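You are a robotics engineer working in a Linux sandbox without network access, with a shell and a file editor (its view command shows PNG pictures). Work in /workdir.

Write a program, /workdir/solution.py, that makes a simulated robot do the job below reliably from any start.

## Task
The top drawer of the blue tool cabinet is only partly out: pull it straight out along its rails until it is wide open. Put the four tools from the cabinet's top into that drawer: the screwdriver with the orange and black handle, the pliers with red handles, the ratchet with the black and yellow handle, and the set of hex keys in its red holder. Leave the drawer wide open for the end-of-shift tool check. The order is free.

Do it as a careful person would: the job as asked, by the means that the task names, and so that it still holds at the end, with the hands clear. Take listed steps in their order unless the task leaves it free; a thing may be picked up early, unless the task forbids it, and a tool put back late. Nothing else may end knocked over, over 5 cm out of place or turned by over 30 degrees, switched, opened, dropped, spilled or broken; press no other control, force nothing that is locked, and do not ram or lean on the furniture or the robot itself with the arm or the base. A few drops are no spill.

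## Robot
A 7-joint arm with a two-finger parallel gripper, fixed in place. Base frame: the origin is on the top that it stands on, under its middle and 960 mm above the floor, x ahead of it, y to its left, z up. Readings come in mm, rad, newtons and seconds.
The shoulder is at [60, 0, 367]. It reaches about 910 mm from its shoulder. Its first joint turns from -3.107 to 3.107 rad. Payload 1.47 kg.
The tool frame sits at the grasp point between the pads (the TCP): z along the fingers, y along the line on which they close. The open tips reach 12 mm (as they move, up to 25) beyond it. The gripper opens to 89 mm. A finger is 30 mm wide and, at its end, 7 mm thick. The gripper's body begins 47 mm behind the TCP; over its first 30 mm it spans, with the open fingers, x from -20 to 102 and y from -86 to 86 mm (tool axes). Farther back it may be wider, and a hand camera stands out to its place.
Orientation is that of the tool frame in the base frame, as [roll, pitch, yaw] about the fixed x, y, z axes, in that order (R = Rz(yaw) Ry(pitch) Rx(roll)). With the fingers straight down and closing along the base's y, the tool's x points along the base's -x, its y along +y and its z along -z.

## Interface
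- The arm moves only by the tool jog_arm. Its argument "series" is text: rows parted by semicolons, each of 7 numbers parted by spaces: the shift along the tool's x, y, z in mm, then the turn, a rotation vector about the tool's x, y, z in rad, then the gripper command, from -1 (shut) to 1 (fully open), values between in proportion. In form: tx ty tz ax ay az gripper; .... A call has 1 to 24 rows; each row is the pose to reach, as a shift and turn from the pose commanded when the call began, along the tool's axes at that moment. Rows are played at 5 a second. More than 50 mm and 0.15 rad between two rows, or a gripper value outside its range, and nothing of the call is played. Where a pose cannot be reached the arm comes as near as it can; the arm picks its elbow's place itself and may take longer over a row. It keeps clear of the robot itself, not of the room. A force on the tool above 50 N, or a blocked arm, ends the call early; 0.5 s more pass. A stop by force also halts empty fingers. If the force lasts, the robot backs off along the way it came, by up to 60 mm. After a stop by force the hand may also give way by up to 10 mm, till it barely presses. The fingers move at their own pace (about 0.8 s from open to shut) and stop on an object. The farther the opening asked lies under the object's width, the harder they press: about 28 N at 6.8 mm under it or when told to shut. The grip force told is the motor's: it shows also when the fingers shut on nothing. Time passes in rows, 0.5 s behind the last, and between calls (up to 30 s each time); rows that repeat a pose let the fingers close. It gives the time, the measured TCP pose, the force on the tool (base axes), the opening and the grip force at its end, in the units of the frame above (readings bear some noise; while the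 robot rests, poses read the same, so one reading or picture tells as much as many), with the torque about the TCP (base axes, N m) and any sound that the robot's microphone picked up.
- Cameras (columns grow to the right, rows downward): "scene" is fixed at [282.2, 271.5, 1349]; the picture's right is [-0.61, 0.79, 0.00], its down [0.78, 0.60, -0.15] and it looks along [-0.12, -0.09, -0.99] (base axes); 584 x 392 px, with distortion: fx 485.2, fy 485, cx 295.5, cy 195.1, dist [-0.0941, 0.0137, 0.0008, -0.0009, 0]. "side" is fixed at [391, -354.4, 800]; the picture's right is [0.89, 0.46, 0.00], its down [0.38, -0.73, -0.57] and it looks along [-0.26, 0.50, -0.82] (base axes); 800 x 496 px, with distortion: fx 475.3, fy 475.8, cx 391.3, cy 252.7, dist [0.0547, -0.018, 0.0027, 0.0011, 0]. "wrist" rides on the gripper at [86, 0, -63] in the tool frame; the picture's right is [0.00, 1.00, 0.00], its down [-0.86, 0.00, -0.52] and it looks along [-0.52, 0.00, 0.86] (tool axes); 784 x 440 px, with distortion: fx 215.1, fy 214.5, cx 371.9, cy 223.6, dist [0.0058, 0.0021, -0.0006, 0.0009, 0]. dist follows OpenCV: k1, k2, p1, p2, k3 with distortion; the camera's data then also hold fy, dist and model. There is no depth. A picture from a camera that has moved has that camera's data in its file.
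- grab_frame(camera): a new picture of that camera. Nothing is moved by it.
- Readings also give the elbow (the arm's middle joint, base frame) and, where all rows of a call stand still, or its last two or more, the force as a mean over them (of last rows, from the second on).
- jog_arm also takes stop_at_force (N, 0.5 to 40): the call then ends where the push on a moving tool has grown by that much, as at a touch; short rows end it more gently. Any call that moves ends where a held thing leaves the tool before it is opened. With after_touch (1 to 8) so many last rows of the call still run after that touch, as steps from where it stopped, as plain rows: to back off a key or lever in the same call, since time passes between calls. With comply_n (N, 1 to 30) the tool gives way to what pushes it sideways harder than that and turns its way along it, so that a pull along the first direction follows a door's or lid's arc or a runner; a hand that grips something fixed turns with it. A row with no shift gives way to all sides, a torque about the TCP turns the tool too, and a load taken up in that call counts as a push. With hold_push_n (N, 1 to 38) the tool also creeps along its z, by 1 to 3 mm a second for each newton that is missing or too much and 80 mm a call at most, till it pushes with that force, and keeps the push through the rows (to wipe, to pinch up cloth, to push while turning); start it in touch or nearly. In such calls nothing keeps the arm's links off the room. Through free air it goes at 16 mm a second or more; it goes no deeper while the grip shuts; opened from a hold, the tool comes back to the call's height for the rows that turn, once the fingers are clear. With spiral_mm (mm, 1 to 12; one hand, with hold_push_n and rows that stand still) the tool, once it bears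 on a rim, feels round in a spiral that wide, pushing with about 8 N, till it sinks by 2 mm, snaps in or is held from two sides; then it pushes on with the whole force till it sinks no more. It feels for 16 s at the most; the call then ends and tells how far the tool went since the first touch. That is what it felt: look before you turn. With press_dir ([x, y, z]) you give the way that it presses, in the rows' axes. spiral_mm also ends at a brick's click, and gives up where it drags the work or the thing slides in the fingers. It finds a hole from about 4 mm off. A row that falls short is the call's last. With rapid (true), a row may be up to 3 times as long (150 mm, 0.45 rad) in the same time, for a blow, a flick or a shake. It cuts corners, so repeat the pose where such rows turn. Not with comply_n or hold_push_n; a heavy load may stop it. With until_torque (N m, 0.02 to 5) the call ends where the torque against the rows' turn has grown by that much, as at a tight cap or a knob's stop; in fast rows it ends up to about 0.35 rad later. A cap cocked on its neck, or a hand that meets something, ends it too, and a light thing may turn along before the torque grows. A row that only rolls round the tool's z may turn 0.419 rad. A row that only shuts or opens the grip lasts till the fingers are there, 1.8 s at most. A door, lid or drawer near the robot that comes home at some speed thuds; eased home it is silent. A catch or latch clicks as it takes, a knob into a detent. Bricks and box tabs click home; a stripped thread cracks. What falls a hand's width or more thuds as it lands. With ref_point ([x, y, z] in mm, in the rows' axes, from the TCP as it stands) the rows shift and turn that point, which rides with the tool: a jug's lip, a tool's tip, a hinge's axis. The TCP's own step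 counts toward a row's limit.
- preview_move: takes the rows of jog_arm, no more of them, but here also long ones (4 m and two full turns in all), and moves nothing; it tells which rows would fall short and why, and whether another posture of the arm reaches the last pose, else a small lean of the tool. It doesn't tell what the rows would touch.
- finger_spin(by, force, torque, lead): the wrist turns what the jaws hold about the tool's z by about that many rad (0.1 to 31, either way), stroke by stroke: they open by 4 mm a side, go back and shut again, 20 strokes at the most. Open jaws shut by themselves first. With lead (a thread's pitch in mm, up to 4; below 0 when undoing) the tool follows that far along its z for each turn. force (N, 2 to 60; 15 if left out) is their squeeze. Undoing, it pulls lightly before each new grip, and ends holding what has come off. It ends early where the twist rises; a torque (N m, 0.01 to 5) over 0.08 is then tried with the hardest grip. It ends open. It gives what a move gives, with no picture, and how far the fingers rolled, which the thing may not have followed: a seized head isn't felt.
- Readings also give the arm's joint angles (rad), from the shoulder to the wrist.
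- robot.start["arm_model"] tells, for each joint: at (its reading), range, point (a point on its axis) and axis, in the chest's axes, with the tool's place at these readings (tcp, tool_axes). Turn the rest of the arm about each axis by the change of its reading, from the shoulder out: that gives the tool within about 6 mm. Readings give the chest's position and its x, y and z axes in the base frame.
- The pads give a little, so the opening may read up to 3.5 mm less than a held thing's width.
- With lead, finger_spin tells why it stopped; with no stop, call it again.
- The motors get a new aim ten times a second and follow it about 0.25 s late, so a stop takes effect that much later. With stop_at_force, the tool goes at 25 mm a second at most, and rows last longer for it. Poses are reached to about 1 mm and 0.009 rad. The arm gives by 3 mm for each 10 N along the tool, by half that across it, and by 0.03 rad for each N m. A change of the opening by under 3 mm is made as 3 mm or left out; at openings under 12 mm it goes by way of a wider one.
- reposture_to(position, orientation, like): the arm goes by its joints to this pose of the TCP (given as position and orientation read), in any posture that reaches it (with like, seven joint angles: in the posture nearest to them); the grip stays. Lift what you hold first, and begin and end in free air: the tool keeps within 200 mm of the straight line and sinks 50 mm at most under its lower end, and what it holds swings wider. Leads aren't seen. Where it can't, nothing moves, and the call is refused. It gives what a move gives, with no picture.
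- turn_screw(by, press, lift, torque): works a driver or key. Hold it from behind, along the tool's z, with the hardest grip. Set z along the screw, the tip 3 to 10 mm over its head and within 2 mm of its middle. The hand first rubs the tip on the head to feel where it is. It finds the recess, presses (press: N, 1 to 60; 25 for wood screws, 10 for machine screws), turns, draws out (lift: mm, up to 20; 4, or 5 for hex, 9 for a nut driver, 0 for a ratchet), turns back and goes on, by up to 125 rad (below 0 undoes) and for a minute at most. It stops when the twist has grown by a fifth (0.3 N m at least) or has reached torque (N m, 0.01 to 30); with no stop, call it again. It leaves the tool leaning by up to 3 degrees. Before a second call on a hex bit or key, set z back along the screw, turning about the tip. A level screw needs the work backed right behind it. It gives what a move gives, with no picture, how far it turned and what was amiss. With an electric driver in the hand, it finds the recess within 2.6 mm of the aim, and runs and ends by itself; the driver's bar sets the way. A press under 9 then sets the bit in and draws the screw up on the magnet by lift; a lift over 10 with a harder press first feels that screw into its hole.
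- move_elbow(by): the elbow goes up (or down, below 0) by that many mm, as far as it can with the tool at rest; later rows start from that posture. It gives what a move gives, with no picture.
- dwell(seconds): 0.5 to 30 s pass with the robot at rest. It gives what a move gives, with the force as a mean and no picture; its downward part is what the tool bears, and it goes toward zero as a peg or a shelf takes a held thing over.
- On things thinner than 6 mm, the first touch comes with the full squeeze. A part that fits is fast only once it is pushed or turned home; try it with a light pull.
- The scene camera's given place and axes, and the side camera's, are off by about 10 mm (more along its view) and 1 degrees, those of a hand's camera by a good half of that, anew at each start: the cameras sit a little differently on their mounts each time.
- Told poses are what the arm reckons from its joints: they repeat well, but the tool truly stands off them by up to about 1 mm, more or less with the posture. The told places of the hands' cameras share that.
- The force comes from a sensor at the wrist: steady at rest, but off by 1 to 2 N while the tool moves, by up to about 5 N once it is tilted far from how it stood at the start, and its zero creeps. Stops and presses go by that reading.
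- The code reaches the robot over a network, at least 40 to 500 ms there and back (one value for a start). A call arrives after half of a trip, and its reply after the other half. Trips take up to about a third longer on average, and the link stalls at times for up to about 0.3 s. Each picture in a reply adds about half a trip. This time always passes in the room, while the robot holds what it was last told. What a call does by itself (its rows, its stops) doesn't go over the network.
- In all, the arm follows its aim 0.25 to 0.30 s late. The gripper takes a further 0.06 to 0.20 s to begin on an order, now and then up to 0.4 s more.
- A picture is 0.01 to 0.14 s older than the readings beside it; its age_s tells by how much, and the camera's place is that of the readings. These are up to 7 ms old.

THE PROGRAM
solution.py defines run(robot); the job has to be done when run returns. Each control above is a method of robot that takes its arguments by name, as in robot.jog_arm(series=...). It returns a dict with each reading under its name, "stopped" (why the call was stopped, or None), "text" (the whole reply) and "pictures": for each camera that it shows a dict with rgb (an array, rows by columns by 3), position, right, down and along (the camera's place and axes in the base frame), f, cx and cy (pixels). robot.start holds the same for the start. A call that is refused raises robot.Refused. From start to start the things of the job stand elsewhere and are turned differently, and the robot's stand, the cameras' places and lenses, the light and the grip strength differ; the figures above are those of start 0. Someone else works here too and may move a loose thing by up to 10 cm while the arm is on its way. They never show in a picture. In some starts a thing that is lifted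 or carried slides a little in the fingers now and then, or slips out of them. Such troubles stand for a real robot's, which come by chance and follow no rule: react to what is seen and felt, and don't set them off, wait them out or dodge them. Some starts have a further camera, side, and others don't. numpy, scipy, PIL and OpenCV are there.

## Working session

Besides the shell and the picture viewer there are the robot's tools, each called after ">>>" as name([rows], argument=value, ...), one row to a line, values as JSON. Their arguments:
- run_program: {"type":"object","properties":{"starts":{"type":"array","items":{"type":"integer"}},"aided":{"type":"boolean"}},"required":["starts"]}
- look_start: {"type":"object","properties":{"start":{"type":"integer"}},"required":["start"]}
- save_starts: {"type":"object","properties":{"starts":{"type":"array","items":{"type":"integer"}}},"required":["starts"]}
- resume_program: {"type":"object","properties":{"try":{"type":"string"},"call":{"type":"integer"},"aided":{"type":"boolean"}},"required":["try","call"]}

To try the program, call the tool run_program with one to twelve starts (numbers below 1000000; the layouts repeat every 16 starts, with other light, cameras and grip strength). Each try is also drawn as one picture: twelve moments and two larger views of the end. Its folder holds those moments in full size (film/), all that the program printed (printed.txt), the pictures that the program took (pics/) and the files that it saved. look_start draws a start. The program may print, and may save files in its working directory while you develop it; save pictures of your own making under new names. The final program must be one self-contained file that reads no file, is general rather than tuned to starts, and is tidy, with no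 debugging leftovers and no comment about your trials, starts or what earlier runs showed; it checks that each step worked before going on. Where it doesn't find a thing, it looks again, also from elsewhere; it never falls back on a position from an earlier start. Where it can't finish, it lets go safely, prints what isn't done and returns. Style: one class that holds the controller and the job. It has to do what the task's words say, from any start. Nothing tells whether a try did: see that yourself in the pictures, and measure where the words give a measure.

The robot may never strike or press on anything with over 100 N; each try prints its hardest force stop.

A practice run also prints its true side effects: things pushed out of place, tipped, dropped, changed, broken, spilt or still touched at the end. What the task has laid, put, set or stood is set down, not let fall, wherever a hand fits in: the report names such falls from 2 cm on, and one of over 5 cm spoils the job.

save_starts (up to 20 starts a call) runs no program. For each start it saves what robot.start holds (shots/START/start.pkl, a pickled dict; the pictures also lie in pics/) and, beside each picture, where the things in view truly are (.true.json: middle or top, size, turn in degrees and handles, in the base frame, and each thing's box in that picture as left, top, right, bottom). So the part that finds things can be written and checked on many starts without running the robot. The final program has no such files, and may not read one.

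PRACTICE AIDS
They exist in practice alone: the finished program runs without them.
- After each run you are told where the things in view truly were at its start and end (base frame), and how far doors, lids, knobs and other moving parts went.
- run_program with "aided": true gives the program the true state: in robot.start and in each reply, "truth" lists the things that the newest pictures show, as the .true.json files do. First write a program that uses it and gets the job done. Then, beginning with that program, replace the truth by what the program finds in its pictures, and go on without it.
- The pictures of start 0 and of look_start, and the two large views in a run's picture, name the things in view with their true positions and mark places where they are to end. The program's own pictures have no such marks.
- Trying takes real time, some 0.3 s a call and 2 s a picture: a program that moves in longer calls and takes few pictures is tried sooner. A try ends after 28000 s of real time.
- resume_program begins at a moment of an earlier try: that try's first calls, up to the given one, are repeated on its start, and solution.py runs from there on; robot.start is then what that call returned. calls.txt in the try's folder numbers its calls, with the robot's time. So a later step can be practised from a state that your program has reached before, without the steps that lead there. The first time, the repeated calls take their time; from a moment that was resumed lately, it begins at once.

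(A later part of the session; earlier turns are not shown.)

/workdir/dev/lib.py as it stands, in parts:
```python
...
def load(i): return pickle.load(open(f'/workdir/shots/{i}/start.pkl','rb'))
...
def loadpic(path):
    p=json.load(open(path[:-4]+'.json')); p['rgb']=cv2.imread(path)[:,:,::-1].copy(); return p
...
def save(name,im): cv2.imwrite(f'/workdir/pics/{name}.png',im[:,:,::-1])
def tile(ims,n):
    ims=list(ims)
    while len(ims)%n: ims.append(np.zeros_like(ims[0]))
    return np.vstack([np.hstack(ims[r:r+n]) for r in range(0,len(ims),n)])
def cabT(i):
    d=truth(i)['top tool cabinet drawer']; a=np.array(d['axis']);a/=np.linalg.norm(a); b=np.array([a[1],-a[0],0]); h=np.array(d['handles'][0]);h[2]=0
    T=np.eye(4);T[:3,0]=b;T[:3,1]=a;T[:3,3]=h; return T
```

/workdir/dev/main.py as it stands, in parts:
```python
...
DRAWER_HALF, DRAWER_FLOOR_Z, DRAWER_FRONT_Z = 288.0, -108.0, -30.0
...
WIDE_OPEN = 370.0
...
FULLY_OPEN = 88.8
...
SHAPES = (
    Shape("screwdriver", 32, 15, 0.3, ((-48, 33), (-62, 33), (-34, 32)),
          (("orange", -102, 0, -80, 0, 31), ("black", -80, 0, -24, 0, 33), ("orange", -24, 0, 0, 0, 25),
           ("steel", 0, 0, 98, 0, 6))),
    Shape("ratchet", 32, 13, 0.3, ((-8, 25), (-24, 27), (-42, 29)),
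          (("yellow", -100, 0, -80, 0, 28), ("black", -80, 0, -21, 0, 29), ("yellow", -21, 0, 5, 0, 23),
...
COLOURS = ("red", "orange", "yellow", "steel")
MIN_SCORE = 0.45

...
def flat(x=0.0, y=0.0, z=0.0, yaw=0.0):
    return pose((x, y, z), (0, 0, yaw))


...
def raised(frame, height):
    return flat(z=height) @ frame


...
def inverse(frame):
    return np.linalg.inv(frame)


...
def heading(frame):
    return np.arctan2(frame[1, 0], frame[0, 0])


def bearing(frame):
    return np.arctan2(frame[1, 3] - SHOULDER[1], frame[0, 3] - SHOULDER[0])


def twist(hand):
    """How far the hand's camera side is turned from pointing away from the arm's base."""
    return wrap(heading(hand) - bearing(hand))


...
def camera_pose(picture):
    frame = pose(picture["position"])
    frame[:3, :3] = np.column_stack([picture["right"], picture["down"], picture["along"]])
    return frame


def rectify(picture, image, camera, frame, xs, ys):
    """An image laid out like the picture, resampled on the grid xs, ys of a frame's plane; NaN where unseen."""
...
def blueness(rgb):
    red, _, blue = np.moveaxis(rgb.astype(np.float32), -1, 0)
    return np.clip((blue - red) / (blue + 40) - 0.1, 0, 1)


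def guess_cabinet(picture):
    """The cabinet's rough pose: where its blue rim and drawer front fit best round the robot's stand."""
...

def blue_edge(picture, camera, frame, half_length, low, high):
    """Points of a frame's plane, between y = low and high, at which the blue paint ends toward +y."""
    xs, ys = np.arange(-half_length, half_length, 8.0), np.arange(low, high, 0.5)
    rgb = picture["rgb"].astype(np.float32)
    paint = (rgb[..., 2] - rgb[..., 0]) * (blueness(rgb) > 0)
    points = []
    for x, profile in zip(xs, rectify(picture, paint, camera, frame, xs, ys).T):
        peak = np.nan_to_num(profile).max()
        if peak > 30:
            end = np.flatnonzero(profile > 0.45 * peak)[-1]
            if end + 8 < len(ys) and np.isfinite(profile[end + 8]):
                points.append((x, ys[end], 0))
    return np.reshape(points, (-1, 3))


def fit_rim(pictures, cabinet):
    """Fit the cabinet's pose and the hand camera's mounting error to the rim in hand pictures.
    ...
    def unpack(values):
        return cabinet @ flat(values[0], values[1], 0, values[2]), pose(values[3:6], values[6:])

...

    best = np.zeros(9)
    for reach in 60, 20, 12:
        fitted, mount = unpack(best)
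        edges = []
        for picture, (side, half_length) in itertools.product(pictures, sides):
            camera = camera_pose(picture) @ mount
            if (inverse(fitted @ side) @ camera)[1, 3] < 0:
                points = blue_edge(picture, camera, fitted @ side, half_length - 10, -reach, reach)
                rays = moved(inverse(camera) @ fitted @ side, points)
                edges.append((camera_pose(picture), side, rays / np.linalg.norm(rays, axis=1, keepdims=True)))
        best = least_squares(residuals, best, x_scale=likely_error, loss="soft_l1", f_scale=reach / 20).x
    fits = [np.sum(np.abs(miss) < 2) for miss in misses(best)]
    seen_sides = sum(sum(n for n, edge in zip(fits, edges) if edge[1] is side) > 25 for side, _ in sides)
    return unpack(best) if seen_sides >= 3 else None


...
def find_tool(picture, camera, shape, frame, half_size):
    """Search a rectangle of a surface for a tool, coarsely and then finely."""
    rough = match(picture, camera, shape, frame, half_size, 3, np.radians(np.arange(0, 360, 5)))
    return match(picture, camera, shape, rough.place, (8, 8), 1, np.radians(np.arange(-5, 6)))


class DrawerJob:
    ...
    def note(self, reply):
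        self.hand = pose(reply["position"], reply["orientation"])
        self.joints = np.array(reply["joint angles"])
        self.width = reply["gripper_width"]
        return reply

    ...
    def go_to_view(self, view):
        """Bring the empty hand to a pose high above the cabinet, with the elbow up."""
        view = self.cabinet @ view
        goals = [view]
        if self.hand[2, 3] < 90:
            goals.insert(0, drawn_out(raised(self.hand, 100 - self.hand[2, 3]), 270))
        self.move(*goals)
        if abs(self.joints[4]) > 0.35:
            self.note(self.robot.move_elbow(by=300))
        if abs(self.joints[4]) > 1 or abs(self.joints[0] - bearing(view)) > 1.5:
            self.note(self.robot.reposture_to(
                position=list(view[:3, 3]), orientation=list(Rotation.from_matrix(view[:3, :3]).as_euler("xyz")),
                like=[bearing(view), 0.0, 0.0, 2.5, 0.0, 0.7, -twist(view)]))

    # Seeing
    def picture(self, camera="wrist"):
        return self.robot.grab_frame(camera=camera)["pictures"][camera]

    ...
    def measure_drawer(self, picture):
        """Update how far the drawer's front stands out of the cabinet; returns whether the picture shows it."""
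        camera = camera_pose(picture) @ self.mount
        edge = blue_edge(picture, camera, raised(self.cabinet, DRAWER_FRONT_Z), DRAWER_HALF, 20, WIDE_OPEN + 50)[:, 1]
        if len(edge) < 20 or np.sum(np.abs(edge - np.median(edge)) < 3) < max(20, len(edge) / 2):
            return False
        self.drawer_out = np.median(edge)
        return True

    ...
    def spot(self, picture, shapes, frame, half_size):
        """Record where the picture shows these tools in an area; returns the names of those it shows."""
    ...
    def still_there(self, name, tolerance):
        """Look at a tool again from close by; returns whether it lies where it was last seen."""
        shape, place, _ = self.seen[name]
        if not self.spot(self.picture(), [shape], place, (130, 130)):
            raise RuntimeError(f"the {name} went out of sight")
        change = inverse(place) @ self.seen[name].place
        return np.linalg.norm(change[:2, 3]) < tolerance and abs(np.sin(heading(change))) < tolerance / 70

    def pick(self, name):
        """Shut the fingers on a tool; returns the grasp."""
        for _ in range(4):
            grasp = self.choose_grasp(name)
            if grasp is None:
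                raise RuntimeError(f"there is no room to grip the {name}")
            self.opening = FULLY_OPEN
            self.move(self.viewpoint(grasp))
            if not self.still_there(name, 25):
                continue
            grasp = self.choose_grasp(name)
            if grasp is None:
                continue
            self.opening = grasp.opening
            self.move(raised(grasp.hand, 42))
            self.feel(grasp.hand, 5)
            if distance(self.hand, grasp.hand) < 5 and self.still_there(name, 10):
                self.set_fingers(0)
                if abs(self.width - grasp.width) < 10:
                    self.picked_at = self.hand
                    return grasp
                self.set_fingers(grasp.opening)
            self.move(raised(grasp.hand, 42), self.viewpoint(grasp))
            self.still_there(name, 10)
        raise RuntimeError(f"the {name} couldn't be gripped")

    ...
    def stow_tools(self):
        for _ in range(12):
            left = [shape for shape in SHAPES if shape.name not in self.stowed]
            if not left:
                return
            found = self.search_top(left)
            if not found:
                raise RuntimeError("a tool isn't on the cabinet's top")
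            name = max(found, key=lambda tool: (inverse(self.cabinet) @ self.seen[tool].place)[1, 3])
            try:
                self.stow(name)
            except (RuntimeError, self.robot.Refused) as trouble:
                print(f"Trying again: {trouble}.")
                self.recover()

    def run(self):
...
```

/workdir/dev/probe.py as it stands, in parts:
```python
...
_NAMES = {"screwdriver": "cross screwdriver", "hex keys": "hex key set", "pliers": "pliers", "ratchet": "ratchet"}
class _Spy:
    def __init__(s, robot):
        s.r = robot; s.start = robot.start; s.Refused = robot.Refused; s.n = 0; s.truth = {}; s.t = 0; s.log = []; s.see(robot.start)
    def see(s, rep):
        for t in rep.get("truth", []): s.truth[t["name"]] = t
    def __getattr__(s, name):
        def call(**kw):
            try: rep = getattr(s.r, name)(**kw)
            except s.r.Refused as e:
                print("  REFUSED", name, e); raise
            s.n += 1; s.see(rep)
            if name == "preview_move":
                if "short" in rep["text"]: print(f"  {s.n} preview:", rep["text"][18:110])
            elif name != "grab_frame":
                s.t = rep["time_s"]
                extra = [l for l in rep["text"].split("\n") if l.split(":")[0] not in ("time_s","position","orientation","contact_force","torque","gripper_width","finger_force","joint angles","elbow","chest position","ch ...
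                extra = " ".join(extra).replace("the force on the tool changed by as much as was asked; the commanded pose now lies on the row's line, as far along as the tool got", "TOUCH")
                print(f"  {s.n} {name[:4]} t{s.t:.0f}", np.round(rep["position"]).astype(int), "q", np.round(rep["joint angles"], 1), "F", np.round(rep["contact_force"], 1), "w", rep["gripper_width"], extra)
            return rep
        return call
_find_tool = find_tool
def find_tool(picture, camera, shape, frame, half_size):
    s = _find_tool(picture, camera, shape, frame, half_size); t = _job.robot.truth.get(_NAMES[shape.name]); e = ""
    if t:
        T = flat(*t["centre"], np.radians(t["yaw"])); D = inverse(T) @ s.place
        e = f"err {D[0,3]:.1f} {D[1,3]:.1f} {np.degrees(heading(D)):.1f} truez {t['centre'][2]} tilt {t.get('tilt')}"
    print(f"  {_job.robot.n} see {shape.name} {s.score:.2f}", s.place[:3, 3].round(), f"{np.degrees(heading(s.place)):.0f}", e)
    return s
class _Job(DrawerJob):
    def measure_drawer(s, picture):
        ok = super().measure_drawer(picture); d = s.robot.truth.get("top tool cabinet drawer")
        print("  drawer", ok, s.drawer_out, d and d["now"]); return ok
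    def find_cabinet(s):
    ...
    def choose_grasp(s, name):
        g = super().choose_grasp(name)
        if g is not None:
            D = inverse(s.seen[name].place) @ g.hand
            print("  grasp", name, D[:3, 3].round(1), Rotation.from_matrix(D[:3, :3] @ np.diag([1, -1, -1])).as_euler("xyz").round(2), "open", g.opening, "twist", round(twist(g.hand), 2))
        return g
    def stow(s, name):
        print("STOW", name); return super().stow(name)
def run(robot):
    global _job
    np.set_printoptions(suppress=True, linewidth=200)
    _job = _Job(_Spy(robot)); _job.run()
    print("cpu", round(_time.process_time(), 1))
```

```bash
cd /workdir && grep -v " see " runs/010_start3/printed.txt | cut -c1-250 | sed -n 20,140p
```

```text
  grasp pliers [-12.    0.   24.5] [0.   0.   3.14] open 78 twist 1.12
  23 jog_ t51 [391 114  66] q [ 0.6  0.3 -0.2  2.7  0.3  0.2 -1.4] F [ 0.  -0.6 -0.1] w 78.0 
  24 jog_ t54 [390 113  25] q [ 0.5  0.5 -0.1  2.6  0.4  0.1 -1.5] F [-0.3 -0.4  0.2] w 78.0 
  26 jog_ t57 [391 113  25] q [ 0.5  0.5 -0.1  2.6  0.4  0.1 -1.5] F [-0.3 -0.2  0.6] w 52.8 mean force: [-0.32, -0.3, 0.48]
  28 jog_ t59 [391 113  69] q [ 0.6  0.3 -0.3  2.7  0.3  0.2 -1.4] F [ 0.  -0.1 -1.6] w 52.8 
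  29 jog_ t63 [387 401 -39] q [ 1.   0.9 -0.1  1.9  0.3  0.3 -0.9] F [-0.2 -0.3 -2. ] w 52.8 
  30 jog_ t66 [386 400 -83] q [ 1.   1.  -0.1  1.8  0.3  0.3 -0.9] F [-0.2 -0.4 -1.9] w 52.8 stopped in row 7: TOUCH
  31 jog_ t67 [386 401 -83] q [ 1.   1.  -0.1  1.8  0.3  0.3 -0.9] F [-0.3 -0.4  0.1] w 70.8 mean force: [-0.32, -0.31, -0.29]
  32 jog_ t69 [386 401 -40] q [ 1.   0.9 -0.1  1.9  0.3  0.3 -0.9] F [-0.3 -0.3  0.4] w 70.8 
  33 jog_ t70 [386 400  46] q [ 1.1  0.7 -0.2  2.   0.2  0.5 -0.8] F [-0.3  0.  -0.4] w 88.8 
  35 jog_ t75 [418  -4 220] q [ 0.7 -0.3 -0.8  2.6 -0.3  0.8  0.2] F [ 0.1 -0.1  0.6] w 88.8 
STOW screwdriver
  grasp screwdriver [-48.   -0.   26.8] [0.   0.   3.14] open 59 twist 1.21
  38 jog_ t82 [490 103 125] q [ 0.8  0.3 -0.6  2.3  0.3  0.5 -1.5] F [-0.4 -0.2  0.6] w 88.8 
  grasp screwdriver [-48.   -0.   26.8] [0.   0.   3.14] open 59 twist 1.23
  41 jog_ t84 [491  98  70] q [ 0.7  0.5 -0.4  2.3  0.5  0.4 -1.6] F [-0.2  0.  -0.2] w 58.8 
  42 jog_ t87 [490  98  27] q [ 0.6  0.6 -0.3  2.3  0.6  0.3 -1.7] F [-0.3 -0.2  0.3] w 58.8 
Trying again: the screwdriver went out of sight.
  44 jog_ t89 [490  97  69] q [ 0.7  0.5 -0.4  2.3  0.5  0.4 -1.6] F [-0.4 -0.2  0.1] w 58.8 
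  45 jog_ t92 [417  -5 221] q [ 0.8 -0.3 -0.8  2.6 -0.3  0.8  0.2] F [ 0.3 -0.5  0.4] w 58.8 
STOW screwdriver
  grasp screwdriver [-48.   -0.   26.8] [0.   0.   3.14] open 59 twist 1.21
  48 jog_ t99 [492 104 126] q [ 0.9  0.4 -0.6  2.3  0.4  0.6 -1.5] F [-0.2 -0.1  0.3] w 88.8 
  grasp screwdriver [-48.    0.   26.8] [0.   0.   3.14] open 59 twist 1.23
  51 jog_ t101 [491  97  69] q [ 0.8  0.5 -0.5  2.3  0.6  0.4 -1.6] F [-0.3 -0.4  0.2] w 58.8 
  52 jog_ t104 [491  98  27] q [ 0.7  0.6 -0.4  2.3  0.7  0.4 -1.7] F [-0.5 -0.4  0.4] w 58.8 
Trying again: the screwdriver went out of sight.
  54 jog_ t106 [490  97  70] q [ 0.8  0.5 -0.5  2.3  0.6  0.4 -1.6] F [-0.4 -0.1  0.5] w 58.8 
  55 jog_ t109 [416  -5 220] q [ 0.9 -0.3 -0.9  2.6 -0.4  0.8  0.3] F [-0.3  0.1 -0.1] w 58.8 
  56 move t111 [416  -5 220] q [ 0.8 -0.3 -0.8  2.6 -0.3  0.8  0.2] F [-0.8  0.2  0.3] w 58.8 out of reach, approached as far as the arm can: row 1
STOW screwdriver
  grasp screwdriver [-48.    0.   26.8] [0.   0.   3.14] open 59 twist 1.21
  59 jog_ t118 [490 104 126] q [ 0.8  0.3 -0.6  2.3  0.3  0.5 -1.5] F [-0.3 -0.2  0.6] w 88.8 
  grasp screwdriver [-48.   -0.   26.8] [0.   0.   3.14] open 59 twist 1.22
  62 jog_ t120 [490  99  68] q [ 0.7  0.5 -0.4  2.3  0.5  0.4 -1.6] F [-0.1 -0.3  0.9] w 58.8 
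  63 jog_ t122 [490  99  27] q [ 0.6  0.6 -0.3  2.3  0.6  0.3 -1.7] F [ 0.  -0.1  0.5] w 58.8 
Trying again: the screwdriver went out of sight.
  65 jog_ t125 [489  98  71] q [ 0.7  0.5 -0.4  2.3  0.5  0.4 -1.6] F [-0.4 -0.1  0.7] w 58.8 
  66 jog_ t128 [417  -5 220] q [ 0.8 -0.3 -0.9  2.6 -0.3  0.8  0.2] F [-0.5 -0.1  0.4] w 58.8 
STOW screwdriver
  grasp screwdriver [-48.   -0.   26.8] [0.   0.   3.14] open 59 twist 1.21
  69 jog_ t135 [492 104 127] q [ 0.9  0.4 -0.6  2.3  0.4  0.6 -1.5] F [-0.4 -0.1  0.4] w 88.8 
  grasp screwdriver [-48.   -0.   26.8] [0.   0.   3.14] open 59 twist 1.23
  72 jog_ t138 [490  97  69] q [ 0.8  0.5 -0.5  2.3  0.6  0.4 -1.7] F [-0.4 -0.8  0.7] w 58.8 
  73 jog_ t140 [490  98  26] q [ 0.7  0.6 -0.4  2.3  0.7  0.4 -1.7] F [-0.3 -0.2  0.5] w 58.8 
Trying again: the screwdriver went out of sight.
  75 jog_ t142 [488  98  70] q [ 0.8  0.5 -0.5  2.3  0.6  0.4 -1.6] F [ 0.  -0.2  0.1] w 58.8 
  76 jog_ t146 [417  -5 220] q [ 0.9 -0.3 -0.9  2.6 -0.4  0.8  0.3] F [-0.5  0.1  0.5] w 58.8 
  77 move t147 [417  -5 220] q [ 0.8 -0.3 -0.8  2.6 -0.3  0.8  0.2] F [-0.3 -0.1  0.5] w 58.8 out of reach, approached as far as the arm can: row 1
STOW screwdriver
  grasp screwdriver [-48.   -0.   26.8] [0.   0.   3.14] open 59 twist 1.21
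  80 jog_ t154 [490 104 127] q [ 0.9  0.3 -0.6  2.3  0.4  0.6 -1.5] F [-0.3 -0.3  0.4] w 88.8 
  grasp screwdriver [-48.   -0.   26.8] [0.   0.   3.14] open 59 twist 1.23
  83 jog_ t156 [490  97  69] q [ 0.7  0.5 -0.4  2.3  0.5  0.4 -1.6] F [-0.1 -0.3  0.6] w 58.8 
  84 jog_ t159 [491  98  26] q [ 0.7  0.6 -0.4  2.3  0.7  0.3 -1.7] F [-0.4 -0.1  0.4] w 58.8 
Trying again: the screwdriver went out of sight.
  86 jog_ t161 [491  98  70] q [ 0.7  0.5 -0.5  2.3  0.5  0.4 -1.6] F [-0.3 -0.3  0.5] w 58.8 
  87 jog_ t165 [416  -5 220] q [ 0.9 -0.3 -0.9  2.6 -0.4  0.8  0.3] F [ 0.1 -0.3  0.6] w 58.8 
  88 move t166 [416  -5 220] q [ 0.7 -0.3 -0.7  2.6 -0.2  0.8  0.2] F [-0.1 -0.4  0.5] w 58.8 out of reach, approached as far as the arm can: row 1
STOW screwdriver
  grasp screwdriver [-48.   -0.   26.8] [0.   0.   3.14] open 59 twist 1.21
  91 jog_ t173 [492 104 126] q [ 0.7  0.3 -0.5  2.3  0.3  0.5 -1.4] F [-0.2 -0.2  0.4] w 88.8 
  grasp screwdriver [-48.   -0.   26.8] [0.   0.   3.14] open 59 twist 1.22
  94 jog_ t175 [489  98  68] q [ 0.7  0.5 -0.4  2.3  0.5  0.4 -1.6] F [ 0.1 -0.3  0.5] w 58.8 
  95 jog_ t178 [490  98  27] q [ 0.6  0.6 -0.3  2.3  0.5  0.3 -1.6] F [ 0.  -0.1  0.5] w 58.8 
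  97 jog_ t181 [490  98  27] q [ 0.6  0.6 -0.3  2.3  0.5  0.3 -1.6] F [-0.6 -0.2  0.7] w 33.6 mean force: [-0.38, -0.22, 0.7]
  99 jog_ t183 [490  98  72] q [ 0.6  0.5 -0.4  2.3  0.4  0.4 -1.5] F [-0.5 -0.4 -0.5] w 33.6 
  100 jog_ t188 [296 438 -13] q [ 1.3  0.8 -0.2  2.   0.4  0.3 -0.8] F [-0.4  0.  -0.5] w 33.6 
  101 jog_ t189 [296 438 -37] q [ 1.3  0.9 -0.2  2.   0.4  0.3 -0.8] F [ 0.1 -0.2 -0.2] w 33.6 
  102 jog_ t192 [296 436 -81] q [ 1.2  1.  -0.1  1.9  0.4  0.2 -0.8] F [-0.4 -0.7  0.7] w 33.6 stopped in row 7: TOUCH
  103 jog_ t193 [296 436 -81] q [ 1.2  1.  -0.1  1.9  0.4  0.2 -0.8] F [-0.4 -0.5  0.5] w 51.1 mean force: [-0.37, -0.45, 0.5]
  104 jog_ t194 [295 436 -39] q [ 1.3  0.9 -0.2  2.   0.4  0.3 -0.8] F [-0.1 -0.5  0.5] w 51.1 
  105 jog_ t196 [296 438  49] q [ 1.3  0.6 -0.2  2.1  0.3  0.4 -0.7] F [ 0.1 -0.2  0.1] w 88.8 
  107 jog_ t202 [418  -3 222] q [ 0.9 -0.3 -0.9  2.6 -0.4  0.8  0.3] F [-0.1 -0.4  0.2] w 88.8 
  108 move t203 [417  -3 221] q [ 0.7 -0.3 -0.7  2.6 -0.3  0.8  0.2] F [-0.4 -0.2  0.2] w 88.8 out of reach, approached as far as the arm can: row 1
STOW ratchet
  grasp ratchet [-8.  -0.  27.1] [0.   0.   3.14] open 51 twist 1.4
  111 jog_ t209 [325  50 126] q [ 0.9 -0.3 -0.9  2.9 -0.5  0.4 -1.1] F [ 0.  -0.3  0.3] w 88.8 
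  grasp ratchet [-8.  -0.  27.1] [0.   0.   3.14] open 51 twist 1.42
  114 jog_ t214 [284  40  70] q [ 1.7 -0.4 -1.9  2.9 -1.4  0.4 -0.5] F [-0.3 -0.5  0.5] w 50.9 
  115 jog_ t216 [283  38  26] q [ 1.9 -0.7 -2.2  2.8 -1.8  0.5 -0.2] F [-0.5 -0.2  0.6] w 50.9 
  117 jog_ t219 [283  38  26] q [ 1.9 -0.7 -2.2  2.8 -1.8  0.5 -0.2] F [-0.9 -0.2  0.7] w 22.8 mean force: [-0.46, -0.21, 0.67]
  119 jog_ t221 [284  40  73] q [ 1.7 -0.4 -1.9  2.9 -1.3  0.3 -0.5] F [ 0.  -0.1 -2.1] w 22.8 
  120 jog_ t226 [208 398 -36] q [ 3.1 -1.6 -2.   2.2 -1.8  1.2  0.6] F [-0.1 -0.6 -1.7] w 22.8 
  121 jog_ t229 [206 397 -82] q [ 3.1 -1.7 -2.   2.1 -2.   1.3  0.5] F [ 0.1 -0.7 -1.3] w 22.8 stopped in row 7: TOUCH
  122 jog_ t230 [206 397 -81] q [ 3.1 -1.7 -2.   2.1 -2.   1.3  0.5] F [ 0.  -0.3  0.3] w 40.8 mean force: [-0.03, -0.28, -0.2]
  123 jog_ t232 [206 397 -40] q [ 3.  -1.7 -2.   2.2 -1.9  1.3  0.6] F [-0.1 -0.1  0.1] w 40.8 
  124 jog_ t233 [205 397  49] q [ 3.  -1.6 -1.8  2.3 -1.7  1.4  0.6] F [-0.5 -0.1  0. ] w 88.8 
  126 jog_ t239 [417  -6 220] q [ 1.6 -1.5 -1.3  2.5 -1.3  1.7  0.9] F [ 0.  -0.2  0.2] w 88.8 
  127 move t241 [416  -5 219] q [ 0.3 -0.2 -0.3  2.6 -0.1  0.7  0.1] F [ 0.  -0.4  0.3] w 88.8 out of reach, approached as far as the arm can: row 1
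STOW hex keys
  grasp hex keys [ 0.   0.  26.5] [-0.  0.  0.] open 62 twist 0.42
  130 jog_ t245 [450 -98 127] q [ 0.2  0.2 -0.4  2.5  0.2  0.5 -0.6] F [ 0.2 -0.7  0.5] w 88.8 
  grasp hex keys [ 0.   0.  26.5] [-0.  0.  0.] open 62 twist 0.41
  133 jog_ t247 [450 -94  68] q [ 0.1  0.4 -0.3  2.5  0.4  0.3 -0.7] F [ 0.3 -0.8  0.2] w 61.9 
  134 jog_ t250 [450 -95  27] q [ 0.   0.5 -0.2  2.4  0.5  0.2 -0.8] F [-0.1 -0.4  0.1] w 61.9 
  136 jog_ t252 [450 -95  27] q [ 0.   0.5 -0.2  2.4  0.5  0.2 -0.8] F [-0.2 -0.1  0.5] w 36.0 mean force: [0.23, -0.28, 0.77]
  138 jog_ t254 [449 -95  71] q [ 0.1  0.4 -0.3  2.5  0.4  0.3 -0.7] F [ 0.  -0.4 -1.6] w 36.0 
  139 jog_ t257 [304 114  72] q [ 0.6  0.1 -0.1  2.9  0.1  0.1 -0.4] F [ 0.7 -0.8  0.6] w 0.0 stopped in row 11: the held thing left the tool; the commanded pose is now the measured one
Trying again: the hand didn't arrive (stopped in row 11: the held thing left the tool; the commanded pose is now the measured one).
  140 jog_ t258 [304 114  72] q [ 0.6  0.1 -0.1  2.9  0.1  0.1 -0.4] F [ 0.2 -0.4  0.4] w 0.0 mean force: [0.31, -0.42, 0.38]
  141 jog_ t261 [415  -5 221] q [ 0.3 -0.2 -0.3  2.6 -0.1  0.8  0.1] F [ 0.1 -0.6  0.6] w 0.0 
STOW hex keys
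  grasp hex keys [ 0.   0.  26.5] [-0.  0.  0.] open 62 twist 0.69
  144 jog_ t265 [326  73 126] q [ 0.5 -0.2 -0.3  2.9 -0.2  0.4 -0.6] F [ 0.  -0.6  0.2] w 88.3 
  grasp hex keys [ 0.  -0.  26.5] [-0.  0. -0.] open 62 twist 0.71
  147 jog_ t267 [327  74  68] q [ 0.6  0.2 -0.2  2.9  0.3  0.1 -1. ] F [-0.5 -0.7  0.5] w 62.4 
  148 jog_ t270 [328  74  27] q [ 0.3  0.4  0.1  2.8  0.5 -0.1 -1.1] F [-0.3  0.1  0.6] w 62.4 
  150 jog_ t272 [328  74  27] q [ 0.3  0.4  0.1  2.8  0.5 -0.1 -1.1] F [-0.3 -1.1  2.4] w 36.0 mean force: [-0.12, -0.08, 0.95]
  152 jog_ t274 [327  72  72] q [ 0.6  0.1 -0.2  2.9  0.3  0.1 -0.9] F [-0.1 -0.2 -1.8] w 36.0 
  153 jog_ t279 [115 389 -16] q [ 1.5  0.7 -0.   2.4  0.1  0.1 -0.2] F [-0.4 -0.2 -1.6] w 36.0 
  154 jog_ t281 [116 388 -36] q [ 1.4  0.7  0.   2.4  0.1  0.  -0.3] F [-0.3 -0.5 -1.6] w 36.0 
  155 jog_ t283 [116 390 -77] q [ 1.4  0.9  0.   2.3  0.1 -0.  -0.2] F [-0.1 -0.1 -2. ] w 36.0 stopped in row 7: TOUCH
  156 jog_ t285 [116 390 -76] q [ 1.4  0.9  0.   2.3  0.1 -0.  -0.2] F [ 0.  -0.3 -0.2] w 54.5 mean force: [-0.05, -0.22, -0.39]
  157 jog_ t286 [117 388 -35] q [ 1.5  0.7 -0.   2.4  0.1  0.  -0.2] F [-0.4 -0.3  0.1] w 54.5 
  158 jog_ t287 [115 390  48] q [ 1.5  0.4 -0.1  2.5  0.1  0.2 -0.2] F [-0.1 -0.1  0.1] w 88.8 
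  160 jog_ t292 [262 390 121] q [ 1.5  0.3 -0.4  2.4  0.3  0.5  0.9] F [-0.4 -0.2  0. ] w 88.8 
  162 jog_ t296 [261 390 119] q [ 1.5  0.3 -0.4  2.4  0.3  0.5  0.9] F [ 0.1 -0.3  0.2] w 88.8 
  drawer True 373.0 375.0
Done.
cpu 43.9
```

```bash
cd /workdir && ls runs/010_start1/pics && cat > dev/t1.py <<'E'
import sys; sys.path.insert(0,'/workdir/dev')
from lib import *
ims=[loadpic(f'/workdir/runs/010_start1/pics/{n:03d}_wrist.png')['rgb'] for n in (3,5,7)]
s=load(1)['pictures']['scene']['rgb']; s=cv2.resize(s,(ims[0].shape[1],ims[0].shape[0]))
save('t',tile(ims+[s],2))
E
python3 dev/t1.py
```

```text
000_scene.json
000_scene.png
000_side.json
000_side.png
000_wrist.json
000_wrist.png
004_wrist.json
004_wrist.png
006_wrist.json
006_wrist.png
009_wrist.json
009_wrist.png
016_wrist.json
016_wrist.png
029_wrist.json
029_wrist.png
036_wrist.json
036_wrist.pngTraceback (most recent call last):
  File "/workdir/dev/t1.py", line 3, in <module>
    ims=[loadpic(f'/workdir/runs/010_start1/pics/{n:03d}_wrist.png')['rgb'] for n in (3,5,7)]
         ~~~~~~~^^^^^^^^^^^^^^^^^^^^^^^^^^^^^^^^^^^^^^^^^^^^^^^^^^^^
  File "/workdir/dev/lib.py", line 9, in loadpic
    p=json.load(open(path[:-4]+'.json')); p['rgb']=cv2.imread(path)[:,:,::-1].copy(); return p
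                ~~~~^^^^^^^^^^^^^^^^^^^
FileNotFoundError: [Errno 2] No such file or directory: '/workdir/runs/010_start1/pics/003_wrist.json'
```

```bash
cd /workdir && sed -i 's/(3,5,7)/(4,6,9)/' dev/t1.py && python3 dev/t1.py; head -12 runs/010_start1/calls.txt | cut -c1-150
```

```text
1 5.6 s jog_arm
2 6.9 s move_elbow
3 6.9 s grab_frame
4 9.9 s jog_arm
5 10.0 s grab_frame
6 13.0 s jog_arm
7 13.1 s grab_frame
8 13.4 s preview_move
9 17.0 s jog_arm
10 18.8 s jog_arm
11 20.2 s jog_arm
12 21.7 s jog_arm
```

View /workdir/pics/t.png

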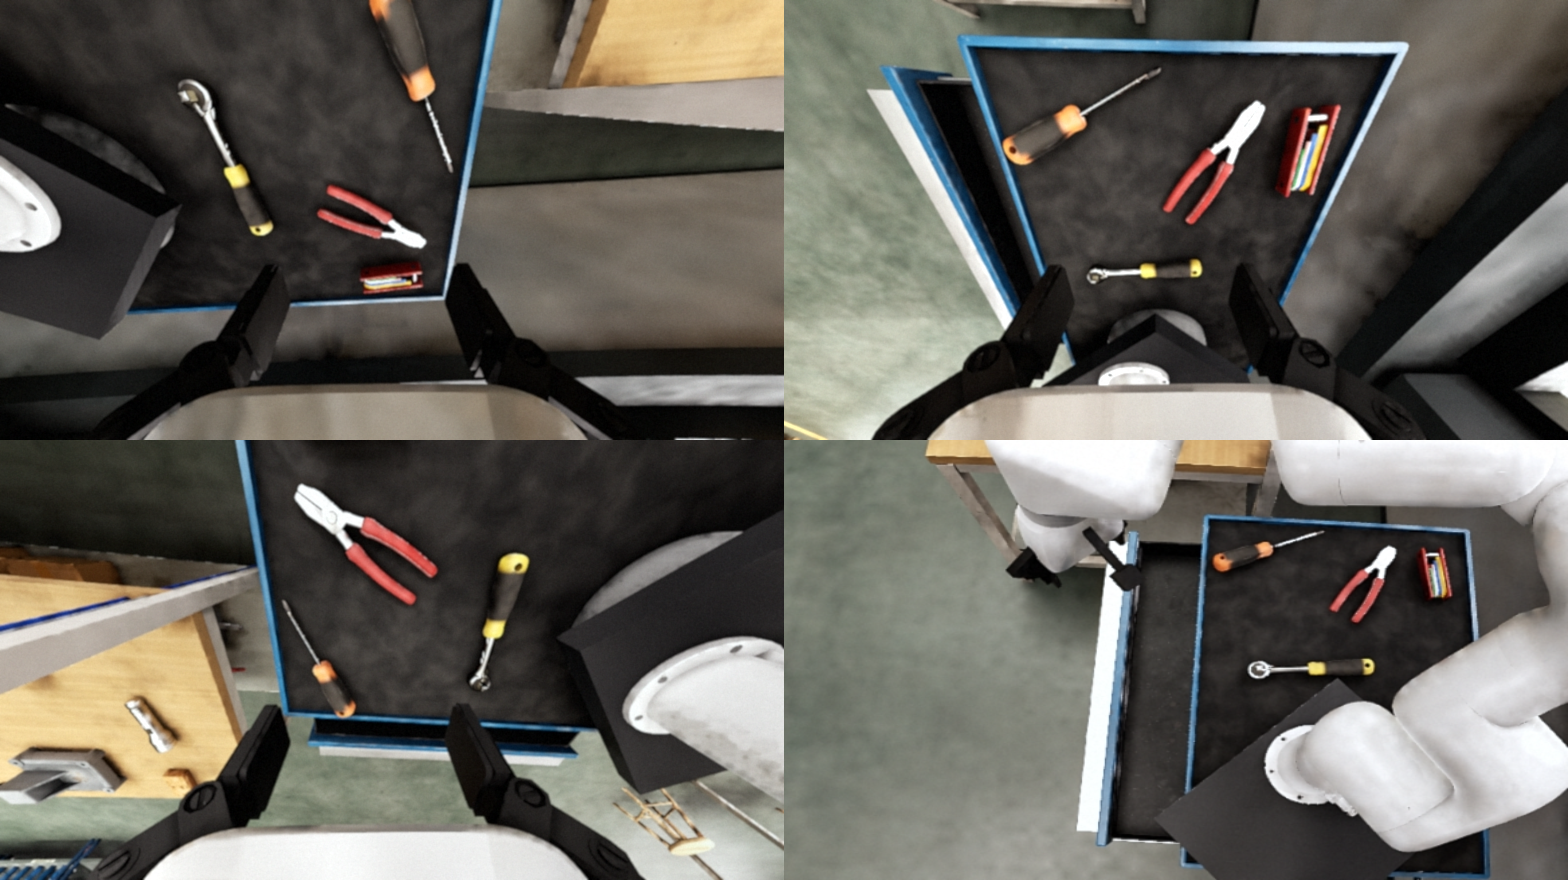

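```bash
cd /workdir; cat > dev/t2.py <<'E'
import sys; sys.path.insert(0,'/workdir/dev')
from lib import *
import main as M, glob
np.set_printoptions(suppress=True,precision=1)
pics=[loadpic(f'/workdir/runs/010_start1/pics/{n:03d}_wrist.png') for n in (4,6,9)]
g=M.guess_cabinet(load(1)['pictures']['scene']); T=cabT(1)@M.flat(0,-162)
print((M.inverse(T)@g)[:2,3])
for p in pics:
    e=M.blue_edge(p,M.camera_pose(p),g@M.flat(0,0,10),330,-60,60); print(e[:,1])
fs=sorted(glob.glob('/workdir/runs/010_start2/pics/*_wrist.png')); print([f[-13:-10] for f in fs])
ims=[loadpic(f)['rgb'] for f in fs[-7:-4]]
fs=sorted(glob.glob('/workdir/runs/010_start4/pics/*_wrist.png'))
ims+=[loadpic(f)['rgb'] for f in fs[-7:-4]]
save('t',tile([ims[i] for i in (0,3,1,4,2,5)],2))
E
python3 dev/t2.py
```

```text
[-15.3  13.3]
[]
[ -7.5  -9.   -9.   -9.5  -9.   -9.   -8.5  -8.   -6.5  -6.5  -7.5 -10.
 -12.5  54.5 -19.5]
[ 55.   55.5  55.5  54.5  54.5  55.   55.5  55.5  55.5  54.5  55.   55.
  55.5  55.   54.   52.5  38.  -17.5 -17.5 -17.5 -17.5 -17.5 -18.  -19.5
 -26.5  55.5  54.5  55.   54.5  54.5  55.   55.5  54.5  54.5  55.   54.5
  55.   54.5  54.5  55.   54.5  53.5  54.   54.   54.   53.   52.5  53.5
  54.5  54.5  54.   53.   53.5  54.   54.5  54.5  55.  -22.5]
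['000', '005', '008', '010', '024', '027', '031', '035', '039', '043', '048', '052', '056', '060', '064', '068', '073', '077', '081', '085', '089', '093', '098', '101', '105', '109', '113', '117', '121', '125', '128', '133', '136', '140', '144', '147', '151', '155', '159', '162', '166', '171', '173', '176', '178']
```

View /workdir/pics/t.png

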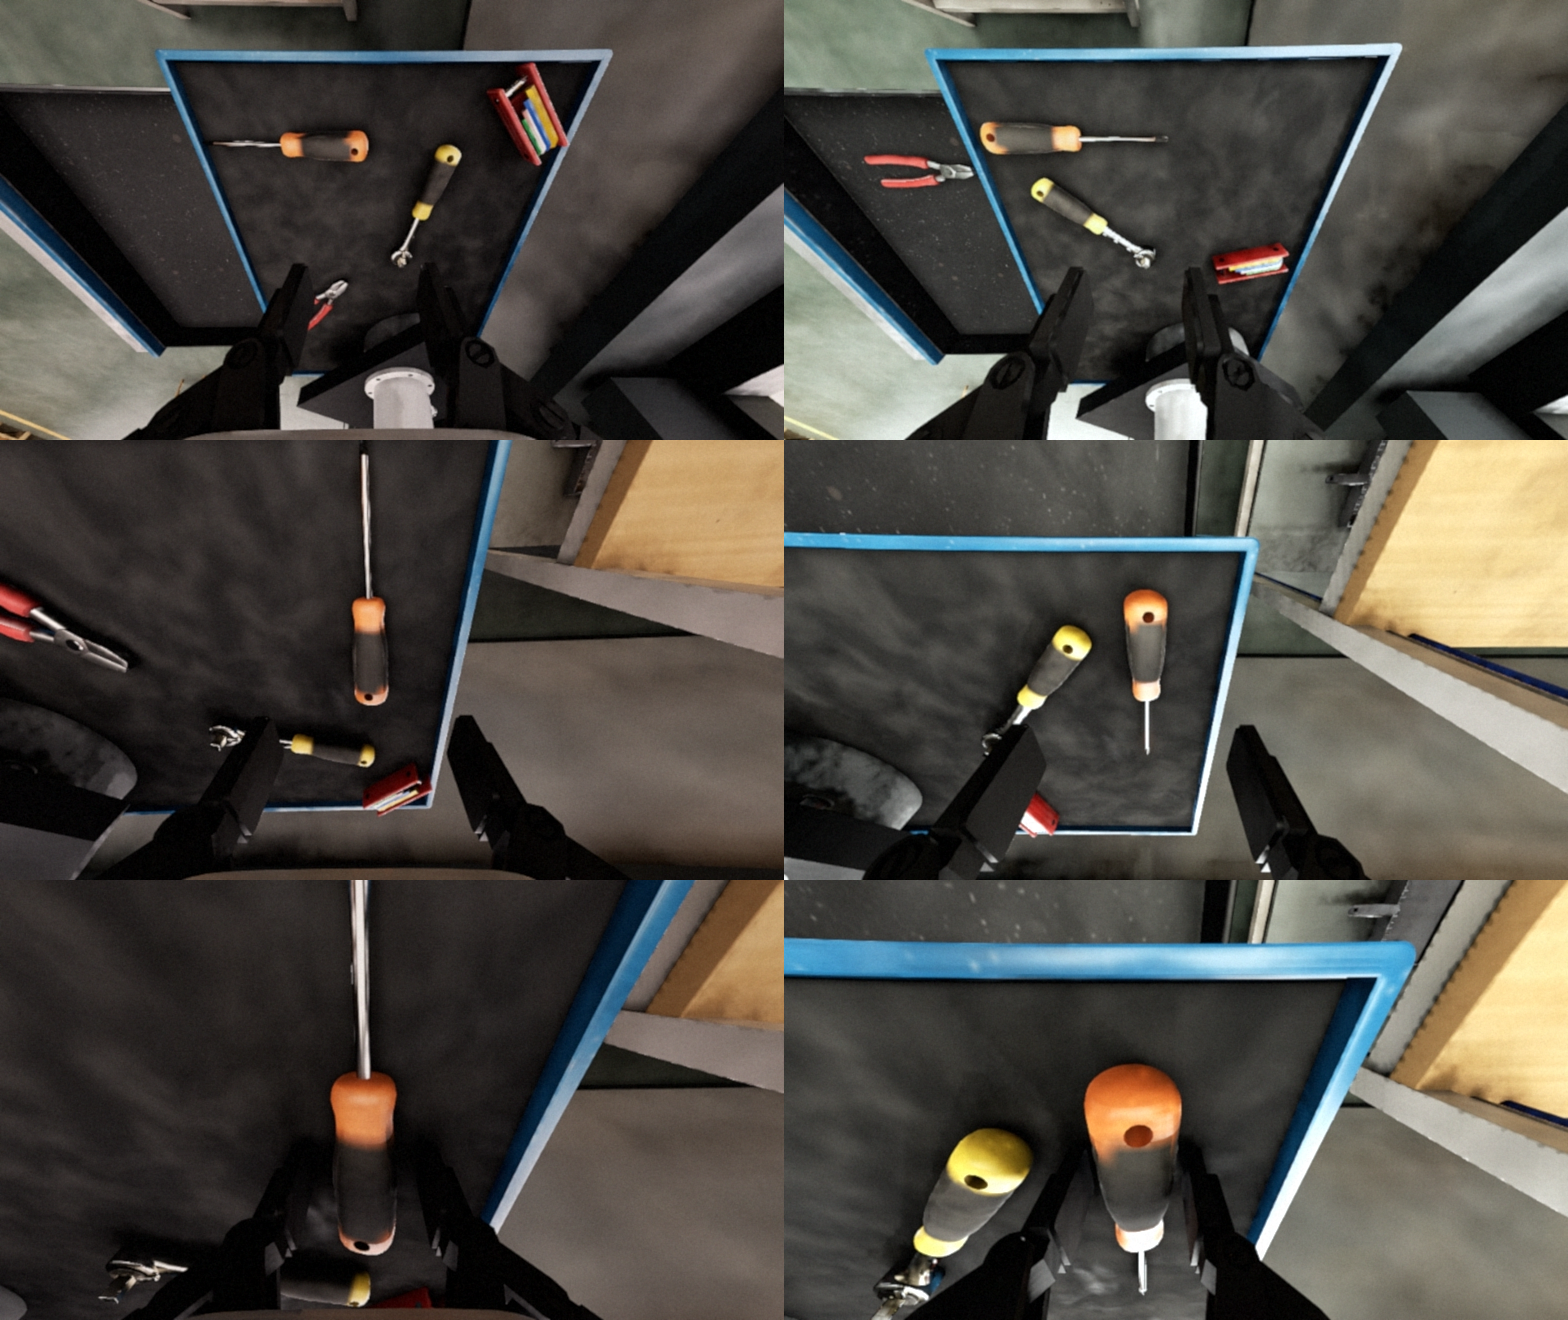

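```bash
cd /workdir && python3 - <<'E'
import re
s=open('dev/main.py').read()
def rep(a,b):
    global s
    assert s.count(a)==1,(s.count(a),a)
    s=s.replace(a,b)
rep('''def blue_edge(picture, camera, frame, half_length, low, high):
    """Points of a frame's plane, between y = low and high, at which the blue paint ends toward +y."""
    xs, ys = np.arange(-half_length, half_length, 8.0), np.arange(low, high, 0.5)
    rgb = picture["rgb"].astype(np.float32)
    paint = (rgb[..., 2] - rgb[..., 0]) * (blueness(rgb) > 0)
    points = []
    for x, profile in zip(xs, rectify(picture, paint, camera, frame, xs, ys).T):
        peak = np.nan_to_num(profile).max()
        if peak > 30:
            end = np.flatnonzero(profile > 0.45 * peak)[-1]
            if end + 8 < len(ys) and np.isfinite(profile[end + 8]):
                points.append((x, ys[end], 0))
    return np.reshape(points, (-1, 3))
''','''def blue_edge(picture, camera, frame, half_length, low, high, stripe):
    """Points of a frame's plane at which the first (0) or last (-1) blue stripe between y = low and high ends."""
    xs, ys = np.arange(-half_length, half_length, 8.0), np.arange(low, high, 0.5)
    rgb = picture["rgb"].astype(np.float32)
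    paint = (rgb[..., 2] - rgb[..., 0]) * (blueness(rgb) > 0)
    points = []
    for x, profile in zip(xs, rectify(picture, paint, camera, frame, xs, ys).T):
        blue = np.flatnonzero(profile > 25)
        if len(blue):
            near = np.nan_to_num(profile) * (np.abs(ys - ys[blue[stripe]]) < 30)
            end = np.flatnonzero(near > 0.45 * near.max())[-1]
            if end + 8 < len(ys) and np.isfinite(profile[end + 8]):
                points.append((x, ys[end], 0))
    return np.reshape(points, (-1, 3))
''')
rep("half_length - 10, -reach, reach)","half_length - 10, -reach, reach, 0)")
rep("    return unpack(best) if seen_sides >= 3 else None","    return unpack(best) if seen_sides >= 3 and np.all(np.abs(best) < 3.5 * likely_error) else None")
rep('''        edge = blue_edge(picture, camera, raised(self.cabinet, DRAWER_FRONT_Z), DRAWER_HALF, 20, WIDE_OPEN + 50)[:, 1]
''','''        frame = raised(self.cabinet, DRAWER_FRONT_Z)
        edge = blue_edge(picture, camera, frame, DRAWER_HALF, 20, WIDE_OPEN + 50, -1)[:, 1]
''')
rep("MIN_SCORE = 0.45","MIN_SCORE, FAINT_SCORE = 0.42, 0.22")
rep('''        if not self.spot(self.picture(), [shape], place, (130, 130)):
            raise RuntimeError(f"the {name} went out of sight")
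        change = inverse(place) @ self.seen[name].place
        return np.linalg.norm(change[:2, 3]) < tolerance and abs(np.sin(heading(change))) < tolerance / 70
''','''        picture = self.picture()
        sighting = find_tool(picture, camera_pose(picture) @ self.mount, shape, place, (130, 130))
        change = inverse(place) @ sighting.place
        there = np.linalg.norm(change[:2, 3]) < tolerance and abs(np.sin(heading(change))) < tolerance / 100
        if sighting.score < (FAINT_SCORE if there else MIN_SCORE):
            raise RuntimeError(f"the {name} went out of sight")
        if sighting.score > MIN_SCORE:
            self.seen[name] = sighting
        return there
''')
rep("self.still_there(name, 10):\n                self.set","self.still_there(name, 15):\n                self.set")
rep('''        view = self.cabinet @ view
        goals = [view]
''','''        view = self.cabinet @ view
        self.opening = FULLY_OPEN
        goals = [view]
''')
rep('''        if abs(self.joints[4]) > 0.35:
            self.note(self.robot.move_elbow(by=300))
        if abs(self.joints[4]) > 1 or abs(self.joints[0] - bearing(view)) > 1.5:
            self.note(self.robot.reposture_to(
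                position=list(view[:3, 3]), orientation=list(Rotation.from_matrix(view[:3, :3]).as_euler("xyz")),
                like=[bearing(view), 0.0, 0.0, 2.5, 0.0, 0.7, -twist(view)]))
''','''        if abs(self.joints[4]) > 0.5:
            self.note(self.robot.move_elbow(by=300))
        if abs(self.joints[4]) > 0.2 and abs(self.joints[2]) > 0.5:
            try:
                self.note(self.robot.reposture_to(
                    position=list(view[:3, 3]), orientation=list(Rotation.from_matrix(view[:3, :3]).as_euler("xyz")),
                    like=[bearing(view), 0.0, 0.0, 2.5, 0.0, 0.7, -twist(view)]))
            except self.robot.Refused as refusal:
                print(f"Keeping the arm's posture: {refusal}")
''')
rep('''        for _ in range(12):
            left = [shape''','''        failures = {shape.name: 0 for shape in SHAPES}
        for _ in range(9):
            left = [shape''')
rep('''            name = max(found, key=lambda tool: (inverse(self.cabinet) @ self.seen[tool].place)[1, 3])
''','''            name = min(found, key=lambda tool: (failures[tool], -(inverse(self.cabinet) @ self.seen[tool].place)[1, 3]))
''')
rep('''                print(f"Trying again: {trouble}.")
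''','''                print(f"Trying again: {trouble}.")
                failures[name] += 1
''')
open('dev/main.py','w').write(s)
p=open('dev/probe.py').read()
p=p.replace('''    print(f"  {_job.robot.n} see''','''    _DATA.append(dict(n=_job.robot.n, picture=picture, camera=camera, name=shape.name, frame=frame, half=half_size, truth=dict(_job.robot.truth), cab=_job.cabinet, hand=_job.hand, width=_job.width))
    print(f"  {_job.robot.n} see''').replace("_find_tool = find_tool","_DATA = []\n_find_tool = find_tool")
p=p.replace('''    print("cpu", round(_time.process_time(), 1))''','''    _pickle.dump(_DATA, open("data.pkl", "wb"))
    print("\\n" * 1 + "." * 2500); print("cpu", round(_time.process_time(), 1))''')
p=p.replace('''print("\\n" * 1 + "." * 2500); ''','')
p=p.replace('''                print(f"  {s.n} {name[:4]}''','''                _log(f"  {s.n} {name[:4]}''').replace('print(f"  {s.n} preview:"','_log(f"  {s.n} preview:"').replace('print(f"  {_job.robot.n} see','_log(f"  {_job.robot.n} see').replace('print("  grasp"','_log("  grasp"').replace('print("STOW"','_log("STOW"').replace('print("  drawer"','_log("  drawer"')
p=p.replace("class _Spy:",'''_LOG = open("log.txt", "w"); _print = print
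def _log(*a): _print(*a, file=_LOG, flush=True)
def print(*a): _log(*a); _print(*a)
class _Spy:''')
open('dev/probe.py','w').write(p)
E
cat > dev/t2.py <<'E'
import sys; sys.path.insert(0,'/workdir/dev')
from lib import *
import main as M, glob, re
np.set_printoptions(suppress=True,precision=1)
from scipy.spatial.transform import Rotation as R
for d in sorted(glob.glob('/workdir/runs/0*_start*'))[5:]:
    i=int(d.split('start')[1])
    fs=sorted(glob.glob(d+'/pics/*_wrist.png'))[1:4]
    pics=[loadpic(f) for f in fs]
    g=M.guess_cabinet(loadpic(d+'/pics/000_scene.png')); T=cabT(i%16)@M.flat(0,-162)
    f=M.fit_rim(pics,g)
    if f is None: print(d,'None'); continue
    D=M.inverse(T)@f[0]
    dr=[]
    for p in pics:
        e=M.blue_edge(p,M.camera_pose(p)@f[1],M.raised(f[0],-30),288,20,420,-1)[:,1]
        dr.append((len(e),float(np.median(e)) if len(e) else None))
    print(d[-11:],(M.inverse(T)@g)[:2,3],D[:2,3],round(np.degrees(M.heading(D)),2),f[1][:3,3],np.degrees(R.from_matrix(f[1][:3,:3]).as_rotvec()),dr)
E
python3 dev/t2.py; cat dev/main.py dev/probe.py > solution.py
```

```text
/009_start0 [-16.  18.] [-1.6 -1.2] 0.51 [-0.8  1.7 -1.4] [ 0.2 -0.5 -0.1] [(0, None), (56, 128.0), (53, 128.0)]
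/010_start1 [-15.3  13.3] [-1.1  0.8] 0.36 [  2.1   4.5 -11.4] [0.5 0.7 0.1] [(0, None), (65, 127.5), (67, 126.5)]
/010_start2 [-19.4   9.7] [-1.3  0.1] 0.53 [ 4.4 -1.3 -4.2] [-0.2  0.1  0. ] [(0, None), (65, 128.0), (67, 126.5)]
/010_start3 [-8. -2.] [ 0.8 -0. ] -0.01 [ 0.6  3.9 -8.7] [-0.5  0.2  0. ] [(0, None), (59, 128.0), (53, 127.0)]
/010_start4 [ -4.1 -21.6] [1.4 2. ] -0.29 [10.6 -2.3  6.7] [ 0.3 -0.1 -0.1] [(65, 128.0), (63, 128.0), (0, None)]
```

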